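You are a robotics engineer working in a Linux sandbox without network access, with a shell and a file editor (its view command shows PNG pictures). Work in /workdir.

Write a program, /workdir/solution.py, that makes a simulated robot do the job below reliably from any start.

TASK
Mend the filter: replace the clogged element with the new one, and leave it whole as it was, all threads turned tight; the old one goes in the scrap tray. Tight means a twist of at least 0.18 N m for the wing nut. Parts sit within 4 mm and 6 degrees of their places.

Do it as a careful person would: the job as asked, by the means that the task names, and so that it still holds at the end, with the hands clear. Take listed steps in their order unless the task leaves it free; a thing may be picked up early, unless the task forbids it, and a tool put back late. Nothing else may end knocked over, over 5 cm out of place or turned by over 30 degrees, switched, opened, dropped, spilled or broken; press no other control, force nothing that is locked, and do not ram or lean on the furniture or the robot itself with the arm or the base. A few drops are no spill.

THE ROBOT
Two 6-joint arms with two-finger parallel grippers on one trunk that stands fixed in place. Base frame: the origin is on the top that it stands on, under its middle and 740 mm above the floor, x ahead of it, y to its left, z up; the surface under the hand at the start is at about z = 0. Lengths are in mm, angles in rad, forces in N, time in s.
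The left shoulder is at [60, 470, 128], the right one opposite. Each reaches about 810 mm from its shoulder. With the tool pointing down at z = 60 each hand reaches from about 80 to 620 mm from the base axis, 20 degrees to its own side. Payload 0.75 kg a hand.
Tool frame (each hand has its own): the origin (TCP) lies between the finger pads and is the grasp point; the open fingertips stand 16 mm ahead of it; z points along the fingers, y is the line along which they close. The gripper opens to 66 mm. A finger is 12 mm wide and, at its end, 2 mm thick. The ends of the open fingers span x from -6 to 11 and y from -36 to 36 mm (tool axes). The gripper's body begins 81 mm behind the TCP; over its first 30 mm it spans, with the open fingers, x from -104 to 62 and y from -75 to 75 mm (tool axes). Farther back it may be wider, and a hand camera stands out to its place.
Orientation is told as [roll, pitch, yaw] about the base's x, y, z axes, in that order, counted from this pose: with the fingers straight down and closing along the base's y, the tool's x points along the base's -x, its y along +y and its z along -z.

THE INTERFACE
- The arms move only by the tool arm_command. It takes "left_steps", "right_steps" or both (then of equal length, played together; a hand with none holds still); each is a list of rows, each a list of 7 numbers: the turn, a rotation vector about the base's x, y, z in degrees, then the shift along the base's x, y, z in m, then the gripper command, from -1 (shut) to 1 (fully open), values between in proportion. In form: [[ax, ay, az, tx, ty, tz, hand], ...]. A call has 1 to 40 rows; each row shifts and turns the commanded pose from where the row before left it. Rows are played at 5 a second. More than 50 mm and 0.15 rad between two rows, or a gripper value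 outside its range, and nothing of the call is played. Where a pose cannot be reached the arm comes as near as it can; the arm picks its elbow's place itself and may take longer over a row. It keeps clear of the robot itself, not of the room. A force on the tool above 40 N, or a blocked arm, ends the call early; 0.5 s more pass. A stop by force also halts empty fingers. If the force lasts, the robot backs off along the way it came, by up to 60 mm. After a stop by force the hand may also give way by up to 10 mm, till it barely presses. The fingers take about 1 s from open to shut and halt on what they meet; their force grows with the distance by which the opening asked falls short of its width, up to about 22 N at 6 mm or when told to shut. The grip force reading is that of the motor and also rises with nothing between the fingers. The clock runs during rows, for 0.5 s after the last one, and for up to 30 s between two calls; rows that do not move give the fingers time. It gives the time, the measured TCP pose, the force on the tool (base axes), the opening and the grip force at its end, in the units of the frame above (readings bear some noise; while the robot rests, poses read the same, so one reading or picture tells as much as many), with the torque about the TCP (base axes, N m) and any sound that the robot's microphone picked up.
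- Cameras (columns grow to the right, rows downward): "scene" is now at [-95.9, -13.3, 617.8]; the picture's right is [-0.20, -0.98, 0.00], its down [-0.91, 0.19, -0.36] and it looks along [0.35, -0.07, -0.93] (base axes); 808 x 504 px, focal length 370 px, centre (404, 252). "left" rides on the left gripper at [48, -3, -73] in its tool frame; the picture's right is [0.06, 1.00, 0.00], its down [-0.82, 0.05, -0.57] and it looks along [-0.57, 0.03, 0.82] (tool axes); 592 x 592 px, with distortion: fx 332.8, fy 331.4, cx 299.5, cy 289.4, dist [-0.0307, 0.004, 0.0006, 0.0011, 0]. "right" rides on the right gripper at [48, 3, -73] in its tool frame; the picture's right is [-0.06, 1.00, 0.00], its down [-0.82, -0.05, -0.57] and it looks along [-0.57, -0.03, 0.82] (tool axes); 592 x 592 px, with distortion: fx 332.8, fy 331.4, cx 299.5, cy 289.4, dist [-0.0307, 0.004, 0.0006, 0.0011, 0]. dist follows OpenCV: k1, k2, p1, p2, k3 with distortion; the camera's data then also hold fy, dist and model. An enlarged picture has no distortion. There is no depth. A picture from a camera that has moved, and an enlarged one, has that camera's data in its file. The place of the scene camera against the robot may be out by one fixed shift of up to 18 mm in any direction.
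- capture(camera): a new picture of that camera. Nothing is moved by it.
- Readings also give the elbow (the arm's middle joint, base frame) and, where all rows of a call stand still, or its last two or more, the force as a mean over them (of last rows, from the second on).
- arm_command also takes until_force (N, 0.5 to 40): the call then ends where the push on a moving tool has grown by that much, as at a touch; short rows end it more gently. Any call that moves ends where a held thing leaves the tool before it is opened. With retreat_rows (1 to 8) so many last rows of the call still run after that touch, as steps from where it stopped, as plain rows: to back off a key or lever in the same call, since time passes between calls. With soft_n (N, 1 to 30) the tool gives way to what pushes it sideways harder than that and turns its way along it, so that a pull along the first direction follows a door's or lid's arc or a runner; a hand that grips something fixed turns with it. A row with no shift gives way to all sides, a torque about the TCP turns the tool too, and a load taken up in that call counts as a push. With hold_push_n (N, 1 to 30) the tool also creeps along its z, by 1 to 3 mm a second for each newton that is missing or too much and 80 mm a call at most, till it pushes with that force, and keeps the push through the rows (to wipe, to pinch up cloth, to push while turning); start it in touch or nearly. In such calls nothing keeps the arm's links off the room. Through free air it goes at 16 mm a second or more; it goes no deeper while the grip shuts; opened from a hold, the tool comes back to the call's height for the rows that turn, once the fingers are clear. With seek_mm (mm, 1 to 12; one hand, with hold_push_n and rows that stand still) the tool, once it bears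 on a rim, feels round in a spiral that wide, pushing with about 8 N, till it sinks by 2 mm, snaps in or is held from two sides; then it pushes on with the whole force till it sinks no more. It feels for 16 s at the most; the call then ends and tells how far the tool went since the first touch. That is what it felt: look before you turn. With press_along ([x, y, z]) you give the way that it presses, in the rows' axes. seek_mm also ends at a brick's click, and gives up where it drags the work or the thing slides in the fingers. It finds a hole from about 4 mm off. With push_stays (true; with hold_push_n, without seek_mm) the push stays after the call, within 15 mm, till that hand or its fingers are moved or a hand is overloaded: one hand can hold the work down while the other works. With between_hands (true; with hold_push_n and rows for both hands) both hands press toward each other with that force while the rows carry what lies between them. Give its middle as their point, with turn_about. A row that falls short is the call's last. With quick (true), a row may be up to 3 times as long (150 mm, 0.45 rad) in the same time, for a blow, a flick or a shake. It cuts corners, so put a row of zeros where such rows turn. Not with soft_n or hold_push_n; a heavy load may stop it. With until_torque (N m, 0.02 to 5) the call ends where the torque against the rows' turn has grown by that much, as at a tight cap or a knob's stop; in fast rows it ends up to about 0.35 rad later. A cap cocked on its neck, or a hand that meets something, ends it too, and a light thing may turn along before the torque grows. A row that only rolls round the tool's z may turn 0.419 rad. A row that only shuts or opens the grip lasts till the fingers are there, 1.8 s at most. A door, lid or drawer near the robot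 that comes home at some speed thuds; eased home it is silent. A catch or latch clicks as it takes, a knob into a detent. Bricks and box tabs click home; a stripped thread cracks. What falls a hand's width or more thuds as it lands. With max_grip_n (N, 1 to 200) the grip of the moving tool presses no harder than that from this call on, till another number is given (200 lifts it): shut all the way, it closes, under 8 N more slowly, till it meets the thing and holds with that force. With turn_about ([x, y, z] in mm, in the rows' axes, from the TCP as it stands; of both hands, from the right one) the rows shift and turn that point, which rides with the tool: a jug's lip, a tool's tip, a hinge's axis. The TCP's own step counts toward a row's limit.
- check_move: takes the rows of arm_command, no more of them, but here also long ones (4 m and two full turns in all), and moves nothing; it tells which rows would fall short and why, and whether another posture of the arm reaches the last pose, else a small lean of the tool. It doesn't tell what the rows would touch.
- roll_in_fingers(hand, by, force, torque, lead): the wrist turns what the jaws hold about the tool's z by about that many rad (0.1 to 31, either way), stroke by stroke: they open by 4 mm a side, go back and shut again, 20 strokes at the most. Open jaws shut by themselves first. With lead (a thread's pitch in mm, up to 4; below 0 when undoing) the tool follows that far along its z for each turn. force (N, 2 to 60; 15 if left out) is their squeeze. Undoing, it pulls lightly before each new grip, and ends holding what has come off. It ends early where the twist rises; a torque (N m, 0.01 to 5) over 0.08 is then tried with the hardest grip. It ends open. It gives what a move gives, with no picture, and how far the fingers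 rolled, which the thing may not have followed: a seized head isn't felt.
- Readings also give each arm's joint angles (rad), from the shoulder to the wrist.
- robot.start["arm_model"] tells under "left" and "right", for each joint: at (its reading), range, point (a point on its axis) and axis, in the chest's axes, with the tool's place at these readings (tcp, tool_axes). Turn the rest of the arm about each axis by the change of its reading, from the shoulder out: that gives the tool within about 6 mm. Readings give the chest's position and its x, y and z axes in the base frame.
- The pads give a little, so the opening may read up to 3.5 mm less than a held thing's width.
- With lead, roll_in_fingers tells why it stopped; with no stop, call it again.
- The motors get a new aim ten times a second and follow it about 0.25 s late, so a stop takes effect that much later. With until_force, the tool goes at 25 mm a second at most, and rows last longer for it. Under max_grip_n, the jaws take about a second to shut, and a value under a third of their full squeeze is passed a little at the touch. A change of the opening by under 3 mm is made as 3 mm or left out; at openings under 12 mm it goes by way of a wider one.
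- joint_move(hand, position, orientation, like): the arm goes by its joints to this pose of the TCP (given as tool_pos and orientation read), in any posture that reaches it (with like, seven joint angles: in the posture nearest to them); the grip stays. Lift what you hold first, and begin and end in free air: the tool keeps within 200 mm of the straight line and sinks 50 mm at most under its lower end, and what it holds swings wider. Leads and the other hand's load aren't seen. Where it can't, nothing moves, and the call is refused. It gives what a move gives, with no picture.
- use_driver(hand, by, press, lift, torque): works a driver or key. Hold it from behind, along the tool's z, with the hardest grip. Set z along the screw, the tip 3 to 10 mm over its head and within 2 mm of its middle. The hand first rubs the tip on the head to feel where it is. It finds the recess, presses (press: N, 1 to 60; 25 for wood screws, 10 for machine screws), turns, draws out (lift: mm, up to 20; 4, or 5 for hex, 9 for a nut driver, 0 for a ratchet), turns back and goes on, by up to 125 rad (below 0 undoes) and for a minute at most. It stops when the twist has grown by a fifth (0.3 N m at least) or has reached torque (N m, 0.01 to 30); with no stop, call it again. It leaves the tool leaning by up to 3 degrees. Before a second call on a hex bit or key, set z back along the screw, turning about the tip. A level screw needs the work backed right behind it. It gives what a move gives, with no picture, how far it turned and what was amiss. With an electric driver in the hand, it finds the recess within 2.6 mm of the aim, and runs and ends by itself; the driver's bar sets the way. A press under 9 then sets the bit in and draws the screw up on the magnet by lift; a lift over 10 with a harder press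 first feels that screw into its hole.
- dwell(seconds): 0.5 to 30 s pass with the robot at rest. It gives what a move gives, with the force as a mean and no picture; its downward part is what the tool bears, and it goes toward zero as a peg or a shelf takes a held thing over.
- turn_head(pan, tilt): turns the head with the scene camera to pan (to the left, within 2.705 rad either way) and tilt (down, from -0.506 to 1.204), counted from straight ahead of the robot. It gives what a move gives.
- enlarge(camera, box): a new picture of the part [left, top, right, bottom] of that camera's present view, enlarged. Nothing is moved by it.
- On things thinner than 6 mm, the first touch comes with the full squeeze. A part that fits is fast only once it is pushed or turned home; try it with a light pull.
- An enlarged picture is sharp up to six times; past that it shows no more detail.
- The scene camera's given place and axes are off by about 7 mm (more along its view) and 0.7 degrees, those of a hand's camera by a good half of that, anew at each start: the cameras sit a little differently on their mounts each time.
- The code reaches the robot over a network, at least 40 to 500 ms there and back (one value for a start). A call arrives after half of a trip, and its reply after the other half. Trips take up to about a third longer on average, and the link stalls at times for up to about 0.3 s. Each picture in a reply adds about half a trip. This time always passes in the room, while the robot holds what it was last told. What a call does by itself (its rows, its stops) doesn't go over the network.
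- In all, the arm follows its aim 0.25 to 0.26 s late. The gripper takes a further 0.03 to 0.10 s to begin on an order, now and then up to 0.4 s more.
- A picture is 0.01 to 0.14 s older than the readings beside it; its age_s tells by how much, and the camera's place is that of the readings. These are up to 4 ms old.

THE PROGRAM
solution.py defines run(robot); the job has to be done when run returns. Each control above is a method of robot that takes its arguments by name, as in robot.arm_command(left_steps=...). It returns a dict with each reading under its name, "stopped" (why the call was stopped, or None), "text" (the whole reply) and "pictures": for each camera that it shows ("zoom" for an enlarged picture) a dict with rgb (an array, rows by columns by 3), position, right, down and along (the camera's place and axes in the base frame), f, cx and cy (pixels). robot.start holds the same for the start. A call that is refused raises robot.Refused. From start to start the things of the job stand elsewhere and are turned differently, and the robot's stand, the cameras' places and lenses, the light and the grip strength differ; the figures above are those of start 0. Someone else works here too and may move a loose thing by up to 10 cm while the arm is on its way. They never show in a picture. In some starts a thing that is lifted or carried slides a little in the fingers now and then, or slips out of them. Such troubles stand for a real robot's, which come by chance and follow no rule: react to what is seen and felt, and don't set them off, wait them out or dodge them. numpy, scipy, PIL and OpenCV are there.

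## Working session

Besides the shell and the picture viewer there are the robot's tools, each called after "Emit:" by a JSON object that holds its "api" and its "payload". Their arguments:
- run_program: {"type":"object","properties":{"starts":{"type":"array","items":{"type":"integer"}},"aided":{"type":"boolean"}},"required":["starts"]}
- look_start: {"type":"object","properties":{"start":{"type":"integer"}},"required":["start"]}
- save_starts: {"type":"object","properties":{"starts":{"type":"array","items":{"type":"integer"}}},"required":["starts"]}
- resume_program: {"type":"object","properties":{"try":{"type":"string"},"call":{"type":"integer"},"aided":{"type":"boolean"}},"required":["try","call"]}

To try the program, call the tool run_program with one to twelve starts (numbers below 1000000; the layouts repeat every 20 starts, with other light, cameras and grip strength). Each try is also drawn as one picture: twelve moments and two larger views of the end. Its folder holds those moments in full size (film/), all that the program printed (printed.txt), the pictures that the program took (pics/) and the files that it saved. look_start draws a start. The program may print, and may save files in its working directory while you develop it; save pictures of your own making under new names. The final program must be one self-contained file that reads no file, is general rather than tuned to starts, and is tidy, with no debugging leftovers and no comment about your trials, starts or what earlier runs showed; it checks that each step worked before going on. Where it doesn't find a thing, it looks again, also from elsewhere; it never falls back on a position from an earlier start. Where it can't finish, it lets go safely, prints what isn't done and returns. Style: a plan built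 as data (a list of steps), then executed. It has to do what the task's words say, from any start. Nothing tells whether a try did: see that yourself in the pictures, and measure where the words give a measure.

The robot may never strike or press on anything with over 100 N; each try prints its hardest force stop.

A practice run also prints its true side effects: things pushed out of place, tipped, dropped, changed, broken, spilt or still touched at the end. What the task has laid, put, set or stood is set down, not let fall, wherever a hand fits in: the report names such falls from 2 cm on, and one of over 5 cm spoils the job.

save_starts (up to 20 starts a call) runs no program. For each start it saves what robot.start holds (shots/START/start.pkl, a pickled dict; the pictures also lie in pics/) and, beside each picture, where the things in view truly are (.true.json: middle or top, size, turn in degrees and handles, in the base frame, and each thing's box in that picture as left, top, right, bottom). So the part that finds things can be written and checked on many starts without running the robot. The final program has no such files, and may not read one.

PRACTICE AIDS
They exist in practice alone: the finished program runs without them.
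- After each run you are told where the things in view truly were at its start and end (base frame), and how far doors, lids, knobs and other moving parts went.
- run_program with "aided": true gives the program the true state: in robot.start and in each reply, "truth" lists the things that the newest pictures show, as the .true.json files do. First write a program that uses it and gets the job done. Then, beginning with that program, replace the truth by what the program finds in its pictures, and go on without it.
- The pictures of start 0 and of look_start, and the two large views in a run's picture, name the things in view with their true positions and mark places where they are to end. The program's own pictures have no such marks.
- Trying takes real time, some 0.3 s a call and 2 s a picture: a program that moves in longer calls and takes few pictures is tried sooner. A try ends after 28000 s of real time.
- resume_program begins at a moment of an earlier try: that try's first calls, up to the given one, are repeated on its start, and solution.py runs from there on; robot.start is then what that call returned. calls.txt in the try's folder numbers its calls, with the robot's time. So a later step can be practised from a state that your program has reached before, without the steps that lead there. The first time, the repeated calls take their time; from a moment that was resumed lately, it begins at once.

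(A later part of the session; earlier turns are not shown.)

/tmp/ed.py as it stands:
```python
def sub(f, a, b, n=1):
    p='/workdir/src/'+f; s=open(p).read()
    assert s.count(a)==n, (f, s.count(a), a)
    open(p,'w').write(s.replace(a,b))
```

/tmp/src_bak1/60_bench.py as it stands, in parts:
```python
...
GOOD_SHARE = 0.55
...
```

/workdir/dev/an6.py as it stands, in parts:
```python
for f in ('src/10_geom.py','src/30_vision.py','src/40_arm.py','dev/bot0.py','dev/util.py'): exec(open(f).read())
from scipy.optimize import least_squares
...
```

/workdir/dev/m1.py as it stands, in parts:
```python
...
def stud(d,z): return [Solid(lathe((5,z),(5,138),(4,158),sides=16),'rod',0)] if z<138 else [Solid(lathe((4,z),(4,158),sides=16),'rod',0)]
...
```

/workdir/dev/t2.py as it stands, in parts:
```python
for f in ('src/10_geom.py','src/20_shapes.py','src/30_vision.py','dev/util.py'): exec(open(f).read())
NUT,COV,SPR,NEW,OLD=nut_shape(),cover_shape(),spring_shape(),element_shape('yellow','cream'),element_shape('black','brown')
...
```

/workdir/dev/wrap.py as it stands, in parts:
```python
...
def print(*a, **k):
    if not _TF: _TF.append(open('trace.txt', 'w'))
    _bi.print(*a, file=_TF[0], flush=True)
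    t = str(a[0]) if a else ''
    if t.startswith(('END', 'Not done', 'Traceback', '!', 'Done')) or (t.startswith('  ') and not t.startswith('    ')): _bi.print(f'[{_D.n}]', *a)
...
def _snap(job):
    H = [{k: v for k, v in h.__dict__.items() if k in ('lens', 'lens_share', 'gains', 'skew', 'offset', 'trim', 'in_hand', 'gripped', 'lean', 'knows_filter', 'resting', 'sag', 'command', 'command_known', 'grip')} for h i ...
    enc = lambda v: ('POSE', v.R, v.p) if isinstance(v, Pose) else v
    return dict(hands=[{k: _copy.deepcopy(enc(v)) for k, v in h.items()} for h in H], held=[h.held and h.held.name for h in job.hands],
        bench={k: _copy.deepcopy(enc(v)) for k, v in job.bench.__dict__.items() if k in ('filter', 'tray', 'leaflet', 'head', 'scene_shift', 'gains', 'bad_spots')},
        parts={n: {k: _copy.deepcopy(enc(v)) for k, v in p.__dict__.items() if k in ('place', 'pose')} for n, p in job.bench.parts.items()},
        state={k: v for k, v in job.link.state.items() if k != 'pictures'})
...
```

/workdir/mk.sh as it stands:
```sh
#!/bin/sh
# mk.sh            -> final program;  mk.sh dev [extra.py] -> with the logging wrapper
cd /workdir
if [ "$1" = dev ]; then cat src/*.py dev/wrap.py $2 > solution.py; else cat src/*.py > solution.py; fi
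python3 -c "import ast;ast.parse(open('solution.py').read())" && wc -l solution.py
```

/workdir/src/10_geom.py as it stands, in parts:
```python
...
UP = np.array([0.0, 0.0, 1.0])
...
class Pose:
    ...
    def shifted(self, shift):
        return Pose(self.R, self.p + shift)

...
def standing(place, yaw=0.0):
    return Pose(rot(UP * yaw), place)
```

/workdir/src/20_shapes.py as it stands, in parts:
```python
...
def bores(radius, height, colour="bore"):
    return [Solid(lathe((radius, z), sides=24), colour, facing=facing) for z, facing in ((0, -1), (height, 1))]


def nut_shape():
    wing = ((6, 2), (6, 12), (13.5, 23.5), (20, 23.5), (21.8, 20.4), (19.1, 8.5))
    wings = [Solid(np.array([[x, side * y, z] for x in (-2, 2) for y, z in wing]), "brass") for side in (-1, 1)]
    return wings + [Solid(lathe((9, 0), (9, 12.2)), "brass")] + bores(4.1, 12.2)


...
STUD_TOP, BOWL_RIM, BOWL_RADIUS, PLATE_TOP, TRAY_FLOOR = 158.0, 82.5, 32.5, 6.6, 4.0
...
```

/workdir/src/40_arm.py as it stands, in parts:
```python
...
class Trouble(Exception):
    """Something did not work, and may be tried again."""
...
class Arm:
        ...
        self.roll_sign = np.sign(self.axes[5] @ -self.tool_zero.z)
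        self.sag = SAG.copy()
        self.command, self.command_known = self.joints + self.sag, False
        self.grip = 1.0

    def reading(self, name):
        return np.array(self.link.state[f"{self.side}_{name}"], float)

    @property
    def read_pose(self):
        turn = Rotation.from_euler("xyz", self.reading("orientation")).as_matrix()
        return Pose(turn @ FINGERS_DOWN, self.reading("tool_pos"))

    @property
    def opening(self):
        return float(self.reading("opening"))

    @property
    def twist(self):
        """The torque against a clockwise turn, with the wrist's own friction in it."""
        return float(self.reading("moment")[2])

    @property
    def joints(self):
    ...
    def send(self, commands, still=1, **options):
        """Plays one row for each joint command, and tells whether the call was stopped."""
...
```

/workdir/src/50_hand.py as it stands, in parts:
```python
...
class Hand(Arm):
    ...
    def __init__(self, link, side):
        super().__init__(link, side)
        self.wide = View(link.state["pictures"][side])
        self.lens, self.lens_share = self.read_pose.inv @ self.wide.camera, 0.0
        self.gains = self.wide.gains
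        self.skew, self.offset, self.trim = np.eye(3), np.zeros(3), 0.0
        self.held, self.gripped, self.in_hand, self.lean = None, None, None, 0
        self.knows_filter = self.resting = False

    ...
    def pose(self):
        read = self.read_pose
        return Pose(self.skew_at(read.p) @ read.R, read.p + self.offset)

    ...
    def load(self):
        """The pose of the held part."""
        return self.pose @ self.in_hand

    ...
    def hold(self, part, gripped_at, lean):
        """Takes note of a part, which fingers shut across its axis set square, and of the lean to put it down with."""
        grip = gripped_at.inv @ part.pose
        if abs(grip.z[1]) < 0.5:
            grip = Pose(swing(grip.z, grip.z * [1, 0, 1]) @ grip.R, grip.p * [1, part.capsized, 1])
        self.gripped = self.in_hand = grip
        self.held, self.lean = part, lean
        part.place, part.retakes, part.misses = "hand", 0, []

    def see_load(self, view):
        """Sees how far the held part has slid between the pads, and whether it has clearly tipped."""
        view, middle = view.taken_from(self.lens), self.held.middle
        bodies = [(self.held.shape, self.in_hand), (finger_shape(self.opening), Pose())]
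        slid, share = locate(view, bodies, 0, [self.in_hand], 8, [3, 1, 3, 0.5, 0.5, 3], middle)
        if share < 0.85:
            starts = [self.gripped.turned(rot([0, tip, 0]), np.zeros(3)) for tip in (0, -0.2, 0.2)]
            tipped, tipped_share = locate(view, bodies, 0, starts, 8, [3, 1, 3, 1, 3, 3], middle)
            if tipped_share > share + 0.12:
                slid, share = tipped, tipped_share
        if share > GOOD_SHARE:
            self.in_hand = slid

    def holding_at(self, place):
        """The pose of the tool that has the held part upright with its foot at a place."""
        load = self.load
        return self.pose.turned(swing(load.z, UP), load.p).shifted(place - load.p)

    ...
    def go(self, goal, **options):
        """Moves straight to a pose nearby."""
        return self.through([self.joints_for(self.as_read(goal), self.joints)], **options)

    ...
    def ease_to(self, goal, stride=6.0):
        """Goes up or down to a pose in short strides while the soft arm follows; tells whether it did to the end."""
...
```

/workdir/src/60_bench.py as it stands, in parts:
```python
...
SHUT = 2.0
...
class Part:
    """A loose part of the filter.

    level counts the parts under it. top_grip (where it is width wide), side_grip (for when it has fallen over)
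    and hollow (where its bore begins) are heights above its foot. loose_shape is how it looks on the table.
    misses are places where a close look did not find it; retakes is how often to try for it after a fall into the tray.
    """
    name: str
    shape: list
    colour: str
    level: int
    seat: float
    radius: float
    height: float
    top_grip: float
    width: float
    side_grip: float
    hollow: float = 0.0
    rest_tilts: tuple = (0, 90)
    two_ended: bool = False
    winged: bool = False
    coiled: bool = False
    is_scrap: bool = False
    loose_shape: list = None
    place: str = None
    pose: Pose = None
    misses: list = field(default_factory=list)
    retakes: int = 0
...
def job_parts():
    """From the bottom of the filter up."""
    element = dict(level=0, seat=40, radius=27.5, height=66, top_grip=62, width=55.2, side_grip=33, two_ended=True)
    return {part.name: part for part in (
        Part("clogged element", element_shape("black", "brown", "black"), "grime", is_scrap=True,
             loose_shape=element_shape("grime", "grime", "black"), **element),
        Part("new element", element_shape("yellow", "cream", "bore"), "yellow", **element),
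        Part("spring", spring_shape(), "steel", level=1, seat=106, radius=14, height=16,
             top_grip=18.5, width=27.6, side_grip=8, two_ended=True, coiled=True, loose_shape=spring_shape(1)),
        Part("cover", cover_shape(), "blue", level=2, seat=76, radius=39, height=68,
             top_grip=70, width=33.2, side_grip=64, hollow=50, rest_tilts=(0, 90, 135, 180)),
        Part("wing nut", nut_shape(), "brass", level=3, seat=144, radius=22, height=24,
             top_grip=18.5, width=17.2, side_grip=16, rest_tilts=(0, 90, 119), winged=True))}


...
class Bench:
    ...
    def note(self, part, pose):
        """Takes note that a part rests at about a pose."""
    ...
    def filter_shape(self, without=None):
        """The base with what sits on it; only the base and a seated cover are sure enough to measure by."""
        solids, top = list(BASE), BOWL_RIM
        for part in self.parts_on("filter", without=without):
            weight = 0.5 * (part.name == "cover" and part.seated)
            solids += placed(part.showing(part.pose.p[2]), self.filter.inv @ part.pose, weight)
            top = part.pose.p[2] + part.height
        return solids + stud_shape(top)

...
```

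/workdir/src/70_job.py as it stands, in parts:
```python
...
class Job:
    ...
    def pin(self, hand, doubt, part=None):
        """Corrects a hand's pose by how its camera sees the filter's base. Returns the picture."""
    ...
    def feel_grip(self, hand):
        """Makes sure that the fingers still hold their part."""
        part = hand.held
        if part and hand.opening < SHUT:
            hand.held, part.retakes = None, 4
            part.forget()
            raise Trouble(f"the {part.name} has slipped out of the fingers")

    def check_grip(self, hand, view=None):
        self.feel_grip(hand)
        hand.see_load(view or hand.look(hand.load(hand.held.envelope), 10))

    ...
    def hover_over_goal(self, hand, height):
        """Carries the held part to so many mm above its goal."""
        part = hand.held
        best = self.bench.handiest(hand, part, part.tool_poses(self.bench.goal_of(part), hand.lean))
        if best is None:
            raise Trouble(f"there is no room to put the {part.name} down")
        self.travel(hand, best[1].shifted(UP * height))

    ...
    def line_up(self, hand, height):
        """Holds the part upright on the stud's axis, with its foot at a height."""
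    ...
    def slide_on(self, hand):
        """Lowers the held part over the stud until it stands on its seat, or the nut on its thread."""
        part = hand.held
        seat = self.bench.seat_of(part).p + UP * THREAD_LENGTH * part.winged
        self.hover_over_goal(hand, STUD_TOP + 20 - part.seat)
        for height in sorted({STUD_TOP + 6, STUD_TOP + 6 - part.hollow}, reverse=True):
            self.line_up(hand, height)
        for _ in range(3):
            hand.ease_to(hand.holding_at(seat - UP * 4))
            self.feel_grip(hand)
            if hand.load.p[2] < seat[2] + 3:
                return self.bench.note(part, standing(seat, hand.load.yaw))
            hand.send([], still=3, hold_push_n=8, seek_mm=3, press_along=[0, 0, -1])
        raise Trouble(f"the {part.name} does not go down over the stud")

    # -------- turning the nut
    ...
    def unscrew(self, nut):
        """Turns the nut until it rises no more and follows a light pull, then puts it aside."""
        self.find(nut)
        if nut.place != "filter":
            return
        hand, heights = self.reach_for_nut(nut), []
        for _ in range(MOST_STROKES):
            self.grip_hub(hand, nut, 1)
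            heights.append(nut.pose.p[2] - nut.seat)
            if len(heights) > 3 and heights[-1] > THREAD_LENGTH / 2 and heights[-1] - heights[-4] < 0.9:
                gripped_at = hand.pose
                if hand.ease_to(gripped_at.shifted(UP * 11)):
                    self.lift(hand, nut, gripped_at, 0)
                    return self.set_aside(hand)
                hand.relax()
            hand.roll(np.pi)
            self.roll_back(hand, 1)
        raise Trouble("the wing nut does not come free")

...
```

```bash
cd /workdir && rm -rf /tmp/src_bak6 && cp -r src /tmp/src_bak6 && cat > /tmp/e1.py <<'E'
exec(open('/tmp/ed.py').read())
sub('20_shapes.py','for x in (-2, 2) for y, z in wing]','for x in (-2.1, 2.1) for y, z in wing]')
sub('20_shapes.py','bores(4.1, 12.2)','bores(4.3, 12.2)')
sub('50_hand.py','''        self.held, self.gripped, self.in_hand, self.lean = None, None, None, 0
''','''        self.held, self.gripped, self.in_hand, self.lean, self.grip_width = None, None, None, 0, 0.0
''')
sub('50_hand.py','''        self.held, self.lean = part, lean
''','''        self.held, self.lean, self.grip_width = part, lean, self.opening
''')
sub('50_hand.py','''            if tipped_share > share + 0.12:
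                slid, share = tipped, tipped_share
        if share > GOOD_SHARE:
            self.in_hand = slid
''','''            change = np.linalg.norm(tipped(self.held.envelope) - slid(self.held.envelope), axis=1).max()
            if tipped_share > share + 0.12 and change > 6:
                slid, share = tipped, tipped_share
        if share > GOOD_SHARE:
            self.in_hand = slid.shifted([self.held.nearer, 0, 0])
''')
sub('60_bench.py','''    and hollow (where its bore begins) are heights above its foot. loose_shape is how it looks on the table.
''','''    and hollow (where its bore begins) are heights above its foot. loose_shape is how it looks on the table,
    and nearer is how much nearer to the camera it is in the fingers than its outline tells.
''')
sub('60_bench.py','''    hollow: float = 0.0
''','''    hollow: float = 0.0
    nearer: float = 0.0
''')
sub('60_bench.py','side_grip=16, rest_tilts=(0, 90, 119), winged=True','side_grip=16, nearer=1.2, rest_tilts=(0, 90, 119), winged=True')
sub('60_bench.py','weight = 0.5 * (part.name == "cover" and part.seated)','weight = 0.25 * (part.name == "cover" and part.seated)')
sub('70_job.py','''        """Makes sure that the fingers still hold their part."""
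        part = hand.held
        if part and hand.opening < SHUT:
''','''        """Makes sure that the fingers still hold their part, and have not shut on air or on the stud."""
        part = hand.held
        if part and hand.opening < max(SHUT, hand.grip_width - 15):
''')
sub('70_job.py','''        self.hover_over_goal(hand, STUD_TOP + 20 - part.seat)
        for height in sorted({STUD_TOP + 6, STUD_TOP + 6 - part.hollow}, reverse=True):
            self.line_up(hand, height)
        for _ in range(3):
            hand.ease_to(hand.holding_at(seat - UP * 4))
            self.feel_grip(hand)
            if hand.load.p[2] < seat[2] + 3:
                return self.bench.note(part, standing(seat, hand.load.yaw))
            hand.send([], still=3, hold_push_n=8, seek_mm=3, press_along=[0, 0, -1])
        raise Trouble(f"the {part.name} does not go down over the stud")
''','''
        def lowered():
            hand.ease_to(hand.holding_at(seat - UP * 4))
            self.feel_grip(hand)
            return hand.load.p[2] < seat[2] + 3

        def felt_into_place():
            hand.send([], still=3, hold_push_n=8, seek_mm=3, press_along=[0, 0, -1])
            down = lowered()
            self.check_grip(hand, self.pin(hand, 12))
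            return down and hand.load.tilt < 10

        self.hover_over_goal(hand, STUD_TOP + 20 - part.seat)
        for _ in range(3):
            for height in sorted({STUD_TOP + 6, STUD_TOP + 6 - part.hollow}, reverse=True):
                self.line_up(hand, height)
            if lowered() or felt_into_place():
                return self.bench.note(part, standing(seat, hand.load.yaw))
            hand.go(hand.pose.shifted(UP * (STUD_TOP + 8 - hand.load.p[2])), step=7, free=False)
        raise Trouble(f"the {part.name} does not go down over the stud")
''')
E
python3 /tmp/e1.py && sed -i "s/'in_hand', 'gripped', 'lean',/'in_hand', 'gripped', 'grip_width', 'lean',/" dev/wrap.py && W=230 sh tools/tr.sh 023_start41 252 275 'pin share\|see_load' | head -40;  W=230 sh tools/tr.sh 023_start38 92 135 'see_load' | head -70
```

```text
 [252] 357s opening r at [149.8 -17.7 96.8] yaw 75 J6 0.08 o 65.9 F [-0.2 1.9 2.3] M [-0.09, 0.04, 0.08] load [149.8 -17.3 35. ] [-0.1 0. ] off [ 2.2 -19.7 -7.5]
 [254] 358s pin share 0.96 moved [-0.9 0.3 -1.8] at [149. -17.2 -1.8] tilt [-0.1 -0.3] yaw -1 
 [254] 358s sight new element share 0.79 moved [ 0.2 0.4 -0.3] at [150.2 -16.9 39.7] tilt [-0.4 -1.1] yaw 3 TRUE[254] [150.0, 0.0] z[40.0, 106.0] yaw17.0 tilt0
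put the spring back
=== STEP 7 at call 254, t=358.3
 route spring [ 179.5 -280. 0. ] tilt 0 yaw -3 [149.7 -17.9 106. ] ('right', 0, 60)
 [255] 363s cross miss [-0.6 0.2 1.6] r at [ 178.9 -279.8 72.6] yaw 60 J6 0.00 o 65.9 F [-0.1 1.1 1.7] M [-0.04, 0.03, -0.06] off [ 3.2 -19.5 -5.7]
 [256] 363s sight spring share 0.84 moved [ 0.3 -0. -4. ] at [ 179.7 -280. -4. ] tilt [0.2 0.2] yaw -3 TRUE[256] [180.0, -263.0] z[0.0, 16.0] yaw-89.0 tilt0
 [257] 365s settle miss [-0.1 0.9 1.2] r at [ 179.7 -279. 43.2] yaw 60 J6 -0.01 o 65.9 F [-0.6 1.5 2.5] M [-0.11, 0.01, -0.08] off [ 3.2 -19.5 -1.8]
 [258] 365s sight spring share 0.00 moved [-6.5 7.3 1.3] at [ 173.2 -272.7 1.3] tilt [0. 0.] yaw -3 TRUE[258] [233.0, -179.0] z[0.0, 16.0] yaw-81.0 tilt0
 the spring is not where it was
 [259] 369s cross miss [-2.6 -1.5 2. ] r at [ 210.5 -453.5 350.2] yaw 45 J6 -0.55 o 65.9 F [-2.5 2.6 -3.8] M [0.0, -0.09, -0.1] off [ 3.2 -19.5 -1.8]
 [261] 369s search_stud spring share 0.78 moved [-0.1 0.1 0.1] at [149.6 -17.9 0.1] tilt [0. 0.1] yaw -0 TRUE[261] [233.0, -179.0] z[0.0, 16.0] yaw-81.0 tilt0
 [261] 369s search_stud spring share 0.01 moved [-1.2 3.6 -0.4] at [148.5 -14.4 105.6] tilt [ 0. -0.] yaw 1 TRUE[261] [233.0, -179.0] z[0.0, 16.0] yaw-81.0 tilt0
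 [263] 369s search_table spring share 0.73 moved [ 0.3 0. -1.5] at [ 232.8 -195.4 -1.5] tilt [-0. 0.1] yaw 1 TRUE[263] [233.0, -179.0] z[0.0, 16.0] yaw-81.0 tilt0
 [263] 369s search_table spring share 0.35 moved [-2.4 0.8 -0.6] at [ 236.1 -199.8 13.3] tilt 90 yaw 140 TRUE[263] [233.0, -179.0] z[0.0, 16.0] yaw-81.0 tilt0
 route spring [ 232.8 -195.4 0. ] tilt 0 yaw 1 [149.7 -17.9 106. ] ('right', 0, 90)
 [264] 376s cross miss [-1.3 0.6 -1.6] r at [ 231.5 -194.8 69.4] yaw 90 J6 -0.53 o 65.9 F [0.4 0.7 2.3] M [-0.06, 0.06, -0.12] off [ 3.2 -19.5 -1.8]
 [265] 376s sight spring share 0.85 moved [ 0.8 -0.7 1.1] at [ 233.6 -196.2 1.1] tilt [-0.3 0.4] yaw 4 TRUE[265] [233.0, -179.0] z[0.0, 16.0] yaw-81.0 tilt0
 [266] 378s settle miss [-1.1 0.6 -0.8] r at [ 232.4 -195.4 41.2] yaw 90 J6 -0.54 o 65.9 F [0.4 0.5 1.7] M [-0.06, 0.06, -0.02] off [ 3.2 -19.5 -2.9]
 [267] 378s sight spring share 0.81 moved [-0.1 -0. -0.3] at [ 233.4 -196.1 -0.3] tilt [-0.1 0.5] yaw 5 TRUE[267] [233.0, -179.0] z[0.0, 16.0] yaw-81.0 tilt0
 [270] 382s ease_to True miss [-0.4 -0.5 -0.5] r at [ 232.9 -196.4 18. ] yaw 90 J6 -0.55 o 65.9 F [-0.1 0.9 1.8] M [-0.05, 0.05, -0.03] off [ 3.2 -19.5 -2.5]
 [270] 382s settle miss [-0.4 -0.5 -0.5] r at [ 232.9 -196.4 18. ] yaw 90 J6 -0.55 o 65.9 F [-0.1 0.9 1.8] M [-0.05, 0.05, -0.03] off [ 3.2 -19.5 -2.5]
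 [271] 382s sight spring share 0.75 moved [ 0.1 0.1 -0.3] at [ 233.6 -196. -0.3] tilt [-1. 0.9] yaw 5 TRUE[271] [233.0, -179.0] z[0.0, 16.0] yaw-81.0 tilt0
 [271] 382s settle miss [-0.4 -0.7 -0.3] r at [ 232.9 -196.4 18.2] yaw 90 J6 -0.55 o 65.9 F [-0.1 0.9 1.8] M [-0.05, 0.05, -0.03] off [ 3.2 -19.5 -2.3]
 [272] 384s opening r at [ 233.1 -196.3 17.5] yaw 90 J6 -0.55 o 27.5 F [1.8 0.7 4.5] M [-0.02, -0.09, -0.04] off [ 3.2 -19.5 -2.3]
 [275] 390s cross miss [ 1.6 0.5 -3. ] r at [151.3 -17.4 193.5] yaw 75 J6 0.11 o 27.5 F [-0.9 -7. -2.4] M [-0.07, 0.06, 0.07] load [151.3 -16.8 175.9] [-0.2 0.6] off [ 3.2 -19.5 -2.3]
 [92] 145s roll 3.1 False r at [259.6 -57.3 168. ] yaw 85 J6 -0.24 o 16.6 F [-0.1 0.3 2.7] M [-0.27, -0.11, -0.12] off [12.8 -6.3 -5.4]
 [93] 147s opening r at [261. -54.6 168.1] yaw 85 J6 -0.25 o 66.0 F [ 1.3 1.7 -1. ] M [-0.04, 0.04, -0.07] off [12.8 -6.3 -5.4]
 [94] 149s roll -3.1 False r at [259.8 -54.7 168.5] yaw -95 J6 2.90 o 66.0 F [0.8 1.8 0.4] M [-0.03, 0.0, 0.07] off [12.8 -6.3 -5.4]
 [95] 149s pin share 0.86 moved [-0.1 -0.2 0.5] at [260.2 -55.6 0.5] tilt [0. 0.1] yaw 0 
 [95] 149s sight wing nut share 0.52 moved [-0.2 -0.8 0.1] at [260.2 -56.2 148.5] tilt [-0.8 0.5] yaw -7 TRUE[95] [250.0, -50.0] z[150.0, 174.0] yaw-97.0 tilt0
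 [95] 149s settle miss [-0.4 0.8 1. ] r at [259.9 -54.6 168. ] yaw -95 J6 2.90 o 66.0 F [0.8 1.8 0.4] M [-0.03, 0.0, 0.07] off [12.9 -6.2 -5.9]
 [96] 152s opening r at [260.1 -54.4 168. ] yaw -95 J6 2.90 o 16.6 F [1.5 3.7 0. ] M [-0.04, 0.07, 0.01] off [12.9 -6.2 -5.9]
 [99] 156s ease_to True miss [ 0.2 -1.4 -5.7] r at [260.3 -55.8 173.3] yaw -95 J6 2.90 o 16.6 F [ -1.8 -5.7 -20.3] M [0.18, -0.08, 0.02] off [12.9 -6.2 -5.9]
 [100] STOP row 4 (right hand): the held thing left the tool; the commanded pose is now the measured one | [] [247.0, -47.7, 197.3] [1.7, 3.6, 1.1] [-0.04, 0.0, -0.02]
 the wing nut has slipped out of the fingers
 [101] 159s opening r at [259.4 -54.7 191.2] yaw -95 J6 2.90 o 12.0 F [-1.4 -2.6 -0.3] M [0.05, 0.0, -0.01] off [12.9 -6.2 -5.9]
 [104] 164s opening r at [260.5 -53.9 233.3] yaw -95 J6 2.91 o 65.5 F [3.4 5.8 3. ] M [-0.05, 0.07, 0.06] off [12.9 -6.2 -5.9]
 [105] 170s cross miss [-6.4 -0.7 3.8] r at [ 216.5 -439.4 347.9] yaw 45 J6 -0.47 o 65.5 F [-0.8 1.2 -3. ] M [0.0, -0.06, -0.07] off [12.9 -6.2 -5.9]
 [107] 170s search_stud wing nut share 0.72 moved [ 0.4 -0.5 -0.2] at [260.3 -55.4 -0.2] tilt [ 0.2 -0.4] yaw 0 TRUE[107] [250.0, -50.0] z[150.0, 174.0] yaw-97.0 tilt0
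 [107] 170s search_stud wing nut share 0.92 moved [-1.3 0.3 6.7] at [259. -55.1 150.7] tilt [-0.1 0. ] yaw -7 TRUE[107] [250.0, -50.0] z[150.0, 174.0] yaw-97.0 tilt0
 route wing nut [260.2 -55.3 150.7] tilt 0 yaw -7 None ('right', 0, 83)
 [108] 178s cross miss [-0.4 -0.3 -0.7] r at [259.9 -55.7 212.3] yaw 83 J6 -0.21 o 65.5 F [-3.6 -7.1 -3.8] M [0.03, -0.04, -0.07] off [12.9 -6.2 -5.9]
 [109] 178s pin share 0.92 moved [3.6 1.4 0.6] at [265.9 -52.4 0.6] tilt [-1.7 -1.3] yaw 0 
 [109] 178s sight wing nut share 0.76 moved [-0.1 -0.2 0.4] at [259.9 -55.5 151.1] tilt [ 1. -0.2] yaw -7 TRUE[109] [250.0, -50.0] z[150.0, 174.0] yaw-97.0 tilt0
 [110] 180s settle miss [ 0.2 -0.3 0.2] r at [260.4 -55.6 200.8] yaw 83 J6 -0.21 o 65.5 F [4.8 8.6 2.3] M [-0.03, 0.07, 0.09] off [13.4 -4.3 -6.5]
 [111] 180s pin share 0.91 moved [-0.6 0.7 -0.3] at [259.3 -54.4 -0.3] tilt [ 0.2 -0.2] yaw 0 
 [111] 180s sight wing nut share 0.78 moved [-0.2 -0.3 -0.1] at [259.8 -55.6 151. ] tilt [ 1.2 -0.1] yaw 173 TRUE[111] [250.0, -50.0] z[150.0, 174.0] yaw-97.0 tilt0
 [115] 186s ease_to True miss [-0. 0.1 -3. ] r at [260.2 -55.3 166.6] yaw 83 J6 -0.21 o 65.5 F [0.1 1.5 2.6] M [-0.07, -0.02, -0.1] off [13.5 -4.5 -6.1]
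 [117] 189s settle miss [-0. -0. -1.2] r at [260.2 -55.4 168.4] yaw 83 J6 -0.21 o 65.5 F [ 0.1 -0.5 -2.6] M [0.04, -0.06, 0.08] off [13.5 -4.5 -6.1]
 [118] 189s pin share 0.89 moved [ 0.1 0.4 -0.8] at [260.4 -54.9 -0.8] tilt [-0.1 -0.1] yaw -0 
 [118] 189s sight wing nut share 0.66 moved [-0.3 -0.6 -0.1] at [259.7 -55.8 151. ] tilt [ 1.5 -0.6] yaw -7 TRUE[118] [250.0, -50.0] z[150.0, 174.0] yaw-97.0 tilt0
 [118] 189s settle miss [ 0.1 -0.3 -0.3] r at [260.3 -55.7 169.2] yaw 83 J6 -0.21 o 65.5 F [ 0.1 -0.5 -2.6] M [0.04, -0.06, 0.08] off [13.6 -4.8 -5.3]
 [119] 189s pin share 0.89 moved [-0.1 -0.1 -0.3] at [260.1 -55.5 -0.3] tilt [0. 0.] yaw 0 
 [119] 189s sight wing nut share 0.63 moved [-0.2 -0.3 -0.4] at [259.7 -55.6 150.6] tilt [ 1.4 -0.6] yaw 173 TRUE[119] [250.0, -50.0] z[150.0, 174.0] yaw-97.0 tilt0
 [120] 193s roll -3.1 False r at [261. -54.9 172.1] yaw -97 J6 2.93 o 65.5 F [-1.5 -1. -3. ] M [0.0, 0.04, 0.05] off [13.7 -4.7 -5.1]
 [121] 193s pin share 0.89 moved [-2.1 -0.6 0.6] at [256.2 -57.6 0.7] tilt [1.6 1.3] yaw 0 
 [121] 193s sight wing nut share 0.50 moved [ 0.1 0.5 -0.2] at [260.6 -54.9 150.4] tilt [-1.4 0.5] yaw -7 TRUE[121] [250.0, -50.0] z[150.0, 174.0] yaw-97.0 tilt0
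 [123] 196s settle miss [ 1. 0.6 -0.5] r at [261.2 -54.7 168.4] yaw -97 J6 2.92 o 65.5 F [-2.4 -1.5 -0.8] M [-0.06, 0.02, -0.05] off [12.8 -6.3 -5.7]
 [124] 198s opening r at [260.2 -54.4 168.4] yaw -97 J6 2.92 o 16.6 F [-2.2 -3.3 0.3] M [0.01, -0.07, -0.09] off [12.8 -6.3 -5.7]
 [126] 202s roll 3.1 False r at [259.8 -57.3 168.8] yaw 83 J6 -0.22 o 16.6 F [-3.1 -6.4 -3.8] M [-0.04, -0.17, -0.1] off [12.8 -6.3 -5.7]
 [127] 204s opening r at [260.7 -55.1 169.7] yaw 83 J6 -0.22 o 65.5 F [0.3 1. 0.1] M [-0.04, 0.06, -0.05] off [12.8 -6.3 -5.7]
 [128] 206s roll -3.1 False r at [259.8 -54. 170.7] yaw -97 J6 2.92 o 65.5 F [-0.7 -0.2 -0.6] M [0.07, -0.07, 0.04] off [12.8 -6.3 -5.7]
 [129] 206s pin share 0.87 moved [ 0.1 -0.2 0.3] at [260.5 -55.9 0.3] tilt [-0.1 0.3] yaw 0 
 [129] 206s sight wing nut share 0.53 moved [-0. -0.1 -0.2] at [260.4 -55.5 150.2] tilt [-1. 0.5] yaw -8 TRUE[129] [250.0, -50.0] z[151.0, 174.0] yaw82.0 tilt0
 [130] 208s settle miss [-0.3 0.3 0.4] r at [260. -55. 169.1] yaw -98 J6 2.94 o 65.5 F [1.7 2.1 1.1] M [-0.03, 0.02, 0.06] off [13. -6.6 -5.9]
 [131] 210s opening r at [260.2 -55.1 169. ] yaw -98 J6 2.95 o 16.6 F [2.5 1.7 1.7] M [-0.01, 0.08, 0.07] off [13. -6.6 -5.9]
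 [133] 214s roll 3.1 False r at [259.9 -57.2 169.5] yaw 82 J6 -0.20 o 16.6 F [-2.8 -6.4 -4.7] M [0.01, -0.16, -0.11] off [13. -6.6 -5.9]
 [134] 215s opening r at [259.6 -55.4 169.5] yaw 82 J6 -0.20 o 66.0 F [-0.7 -1.2 0.1] M [-0.07, -0.02, -0.05] off [13. -6.6 -5.9]
 [135] 218s roll -3.1 False r at [259.6 -55.6 169.7] yaw -98 J6 2.94 o 66.0 F [-2.7 -4.1 -2.7] M [0.07, -0.01, 0.05] off [13. -6.6 -5.9]
```

```bash
cd /workdir && cat > /tmp/pull.py <<'E'
import re, glob, pickle, numpy as np
for f in sorted(glob.glob('runs/0[12][0-9]_start*/trace.txt')):
    run=f.split('/')[1]
    if int(run[:3]) not in (19,21,22,23): continue
    L=open(f).read().split('\n'); step=None
    log={r['n']:r for r in pickle.load(open(f'runs/{run}/log.pkl','rb'))}
    def nut(n):
        for k in range(n,0,-1):
            for t in log[k].get('truth') or []:
                if t['name']=='wing nut': return t['foot_top_z'][0]
    for i,l in enumerate(L):
        if l.startswith('=== STEP'): step=int(l.split()[2])
        m=re.search(r'\[(\d+)\].*ease_to (\w+) miss \[(.*?)\] (\w) .* o ([\d.]+) F \[(.*?)\]',l)
        if step==2 and m and float(m[5])<25:
            n=int(m[1]); h={'l':'left','r':'right'}[m[4]]
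            k=n
            while log[k]['name']=='arm_command' and sum(r[5] for r in log[k]['args'][h+'_steps'])>0.002: k-=1
            print(run,n,m[2],'miss',m[3].split()[2],'nut',nut(k),'->',nut(n),'z',[round(log[j][h+'_tool_pos'][2]-log[k][h+'_tool_pos'][2],1) for j in range(k+1,n+1)],'F',[log[j][h+'_contact_force'][2] for j in range(k,n+1)])
E
python3 /tmp/pull.py
```

```text
019_start0 133 True miss -0.1 nut 162.0 -> 162.0 z [] F [-3.1]
019_start1 116 True miss 3.1 nut 152.0 -> 166.0 z [6.2, 14.1] F [-1.0, -2.9, -3.7]
019_start12 99 False miss -11. nut 151.0 -> 151.0 z [0.0, 0.0] F [4.4, -7.0, -15.0]
019_start12 120 True miss 0.1 nut 163.0 -> 163.0 z [] F [-2.7]
019_start13 131 True miss 0.2 nut 152.0 -> 163.0 z [6.3, 11.2] F [0.8, -4.0, -3.8]
019_start15 123 True miss -1. nut 161.0 -> 161.0 z [] F [-3.1]
019_start16 144 True miss -2. nut 155.0 -> 161.0 z [5.5] F [-3.2, -4.4]
019_start19 131 True miss -1.1 nut 162.0 -> 162.0 z [] F [-2.5]
019_start2 115 True miss 0.2 nut 152.0 -> 163.0 z [6.2, 11.2] F [0.4, -3.1, -4.0]
019_start3 185 True miss -0.3 nut 152.0 -> 162.0 z [5.5, 10.7] F [1.1, -2.3, -4.3]
019_start4 127 True miss 3.2 nut 158.0 -> 166.0 z [8.0] F [-2.6, -4.0]
019_start7 126 True miss 1.2 nut 152.0 -> 165.0 z [6.8, 12.2] F [0.2, -3.5, -3.8]
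019_start9 133 True miss -2.1 nut 156.0 -> 160.0 z [4.4] F [-3.1, -4.1]
021_start0 148 True miss 1.1 nut 152.0 -> 164.0 z [7.4, 12.1] F [-0.3, -3.7, -3.3]
021_start10 126 True miss -0.8 nut 152.0 -> 162.0 z [6.1, 10.2] F [-0.4, -3.3, -3.8]
021_start13 121 True miss -0.5 nut 162.0 -> 162.0 z [] F [-2.4]
021_start14 138 True miss 0.4 nut 157.0 -> 163.0 z [6.8] F [-4.4, -3.6]
021_start16 123 True miss -1.5 nut 157.0 -> 161.0 z [4.5] F [-3.1, -2.3]
021_start19 123 True miss 0.2 nut 152.0 -> 163.0 z [6.1, 11.2] F [-0.5, -3.1, -3.9]
021_start2 134 True miss 0.9 nut 152.0 -> 164.0 z [0.5, 7.9, 12.4] F [4.5, -1.3, -3.8, -4.2]
021_start3 149 True miss 0.2 nut 151.0 -> 164.0 z [1.1, 7.6, 12.3] F [2.5, -2.8, -3.8, -3.0]
021_start4 118 True miss -1.4 nut 156.0 -> 161.0 z [5.3] F [-3.6, -2.9]
021_start6 141 True miss -0.4 nut 152.0 -> 162.0 z [5.8, 10.6] F [0.2, -3.1, -2.6]
021_start7 121 True miss -1.6 nut 162.0 -> 162.0 z [] F [-0.7]
021_start8 198 True miss -0.2 nut 151.0 -> 155.0 z [5.0, 10.8] F [0.1, -3.6, -4.0]
022_start10 126 True miss 1.5 nut 152.0 -> 165.0 z [6.8, 12.5] F [0.3, -3.0, -2.3]
022_start13 133 True miss 0. nut 152.0 -> 162.0 z [5.8, 11.0] F [0.5, -4.0, -4.0]
022_start14 112 False miss -11.2 nut 151.0 -> 151.0 z [] F [-6.9]
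022_start14 143 True miss 1.5 nut 156.0 -> 164.0 z [8.9] F [-4.4, -3.7]
022_start16 128 True miss -0.5 nut 157.0 -> 162.0 z [5.2] F [-3.7, -4.1]
022_start19 124 True miss 1.5 nut 152.0 -> 164.0 z [4.6, 12.5] F [-0.7, -2.5, -3.7]
022_start2 120 True miss 0.4 nut 152.0 -> 163.0 z [7.7, 11.4] F [-2.3, -3.1, -3.7]
022_start24 263 True miss -0.5 nut 156.0 -> 162.0 z [5.7] F [-3.9, -4.6]
022_start25 106 False miss -11. nut 151.0 -> 151.0 z [] F [-6.6]
022_start25 123 True miss 2.9 nut 152.0 -> 167.0 z [1.5, 8.1, 15.4] F [5.8, -3.7, -3.6, 0.5]
022_start3 163 True miss -3.4 nut 152.0 -> 159.0 z [2.9, 7.6] F [1.9, -3.3, -4.0]
022_start31 125 True miss -0.1 nut 162.0 -> 162.0 z [] F [-2.6]
022_start6 162 True miss 0.1 nut 152.0 -> 162.0 z [5.2, 11.1] F [-0.1, -3.7, -4.3]
022_start7 123 True miss 0.3 nut 152.0 -> 165.0 z [2.0, 9.8, 13.3] F [-0.1, -1.5, -1.5, -3.4]
023_start32 124 True miss 1.7 nut 152.0 -> 164.0 z [8.1, 12.7] F [-1.1, -2.6, -2.3]
023_start33 122 True miss 1. nut 152.0 -> 164.0 z [0.0, 5.3, 12.0] F [4.5, -0.3, -3.9, -5.2]
023_start34 139 True miss -1.1 nut 155.0 -> 161.0 z [6.7] F [0.7, -3.1]
023_start35 98 False miss -10.9 nut 150.0 -> 150.0 z [0.1] F [-0.7, -8.4]
023_start35 126 True miss -0.5 nut 162.0 -> 162.0 z [] F [-3.2]
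023_start36 132 True miss 0.2 nut 155.0 -> 163.0 z [7.2] F [-2.9, -2.9]
023_start37 118 True miss -1.9 nut 160.0 -> 160.0 z [] F [-2.9]
023_start38 99 True miss -5.7 nut 150.0 -> 150.0 z [0.8, 5.3] F [-3.1, -20.3, -20.3]
023_start38 148 True miss 0.1 nut 152.0 -> 163.0 z [0.1, 6.7, 11.2] F [-0.2, -0.4, -2.2, -2.4]
023_start39 122 True miss -0.8 nut 152.0 -> 162.0 z [6.0, 10.2] F [0.1, -2.9, -2.9]
023_start40 121 True miss 0.4 nut 152.0 -> 163.0 z [7.6, 11.4] F [-0.6, -1.8, -4.4]
023_start41 122 True miss -0.1 nut 163.0 -> 163.0 z [] F [-1.6]
023_start42 133 True miss -2. nut 161.0 -> 161.0 z [] F [-2.8]
023_start43 122 True miss 0. nut 152.0 -> 163.0 z [6.6, 11.0] F [0.1, -2.6, -3.4]
```

```bash
cd /workdir && cat > /tmp/e2.py <<'E'
exec(open('/tmp/ed.py').read())
sub('40_arm.py','''    @property
    def joints(self):
''','''    @property
    def pull(self):
        """The force with which the tool is held down, with the joints' friction in it."""
        return -float(self.reading("contact_force")[2])

    @property
    def joints(self):
''')
sub('70_job.py','if hand.ease_to(gripped_at.shifted(UP * 11)):','if hand.ease_to(gripped_at.shifted(UP * 11)) and hand.pull < 11:')
E
python3 /tmp/e2.py && sh mk.sh dev && grep -l crack runs/*/trace.txt | head; python3 - <<'E'
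import pickle,glob,collections
c=collections.Counter()
for f in glob.glob('/workdir/runs/023*/log.pkl')+glob.glob('/workdir/runs/019*/log.pkl'):
    for r in pickle.load(open(f,'rb')):
        for l in r.get('text','').split('\n'):
            if 'heard' in l: c[l]+=1
print(c)
E
```

```text
1930 solution.py
Counter({'heard: thud': 4})
```

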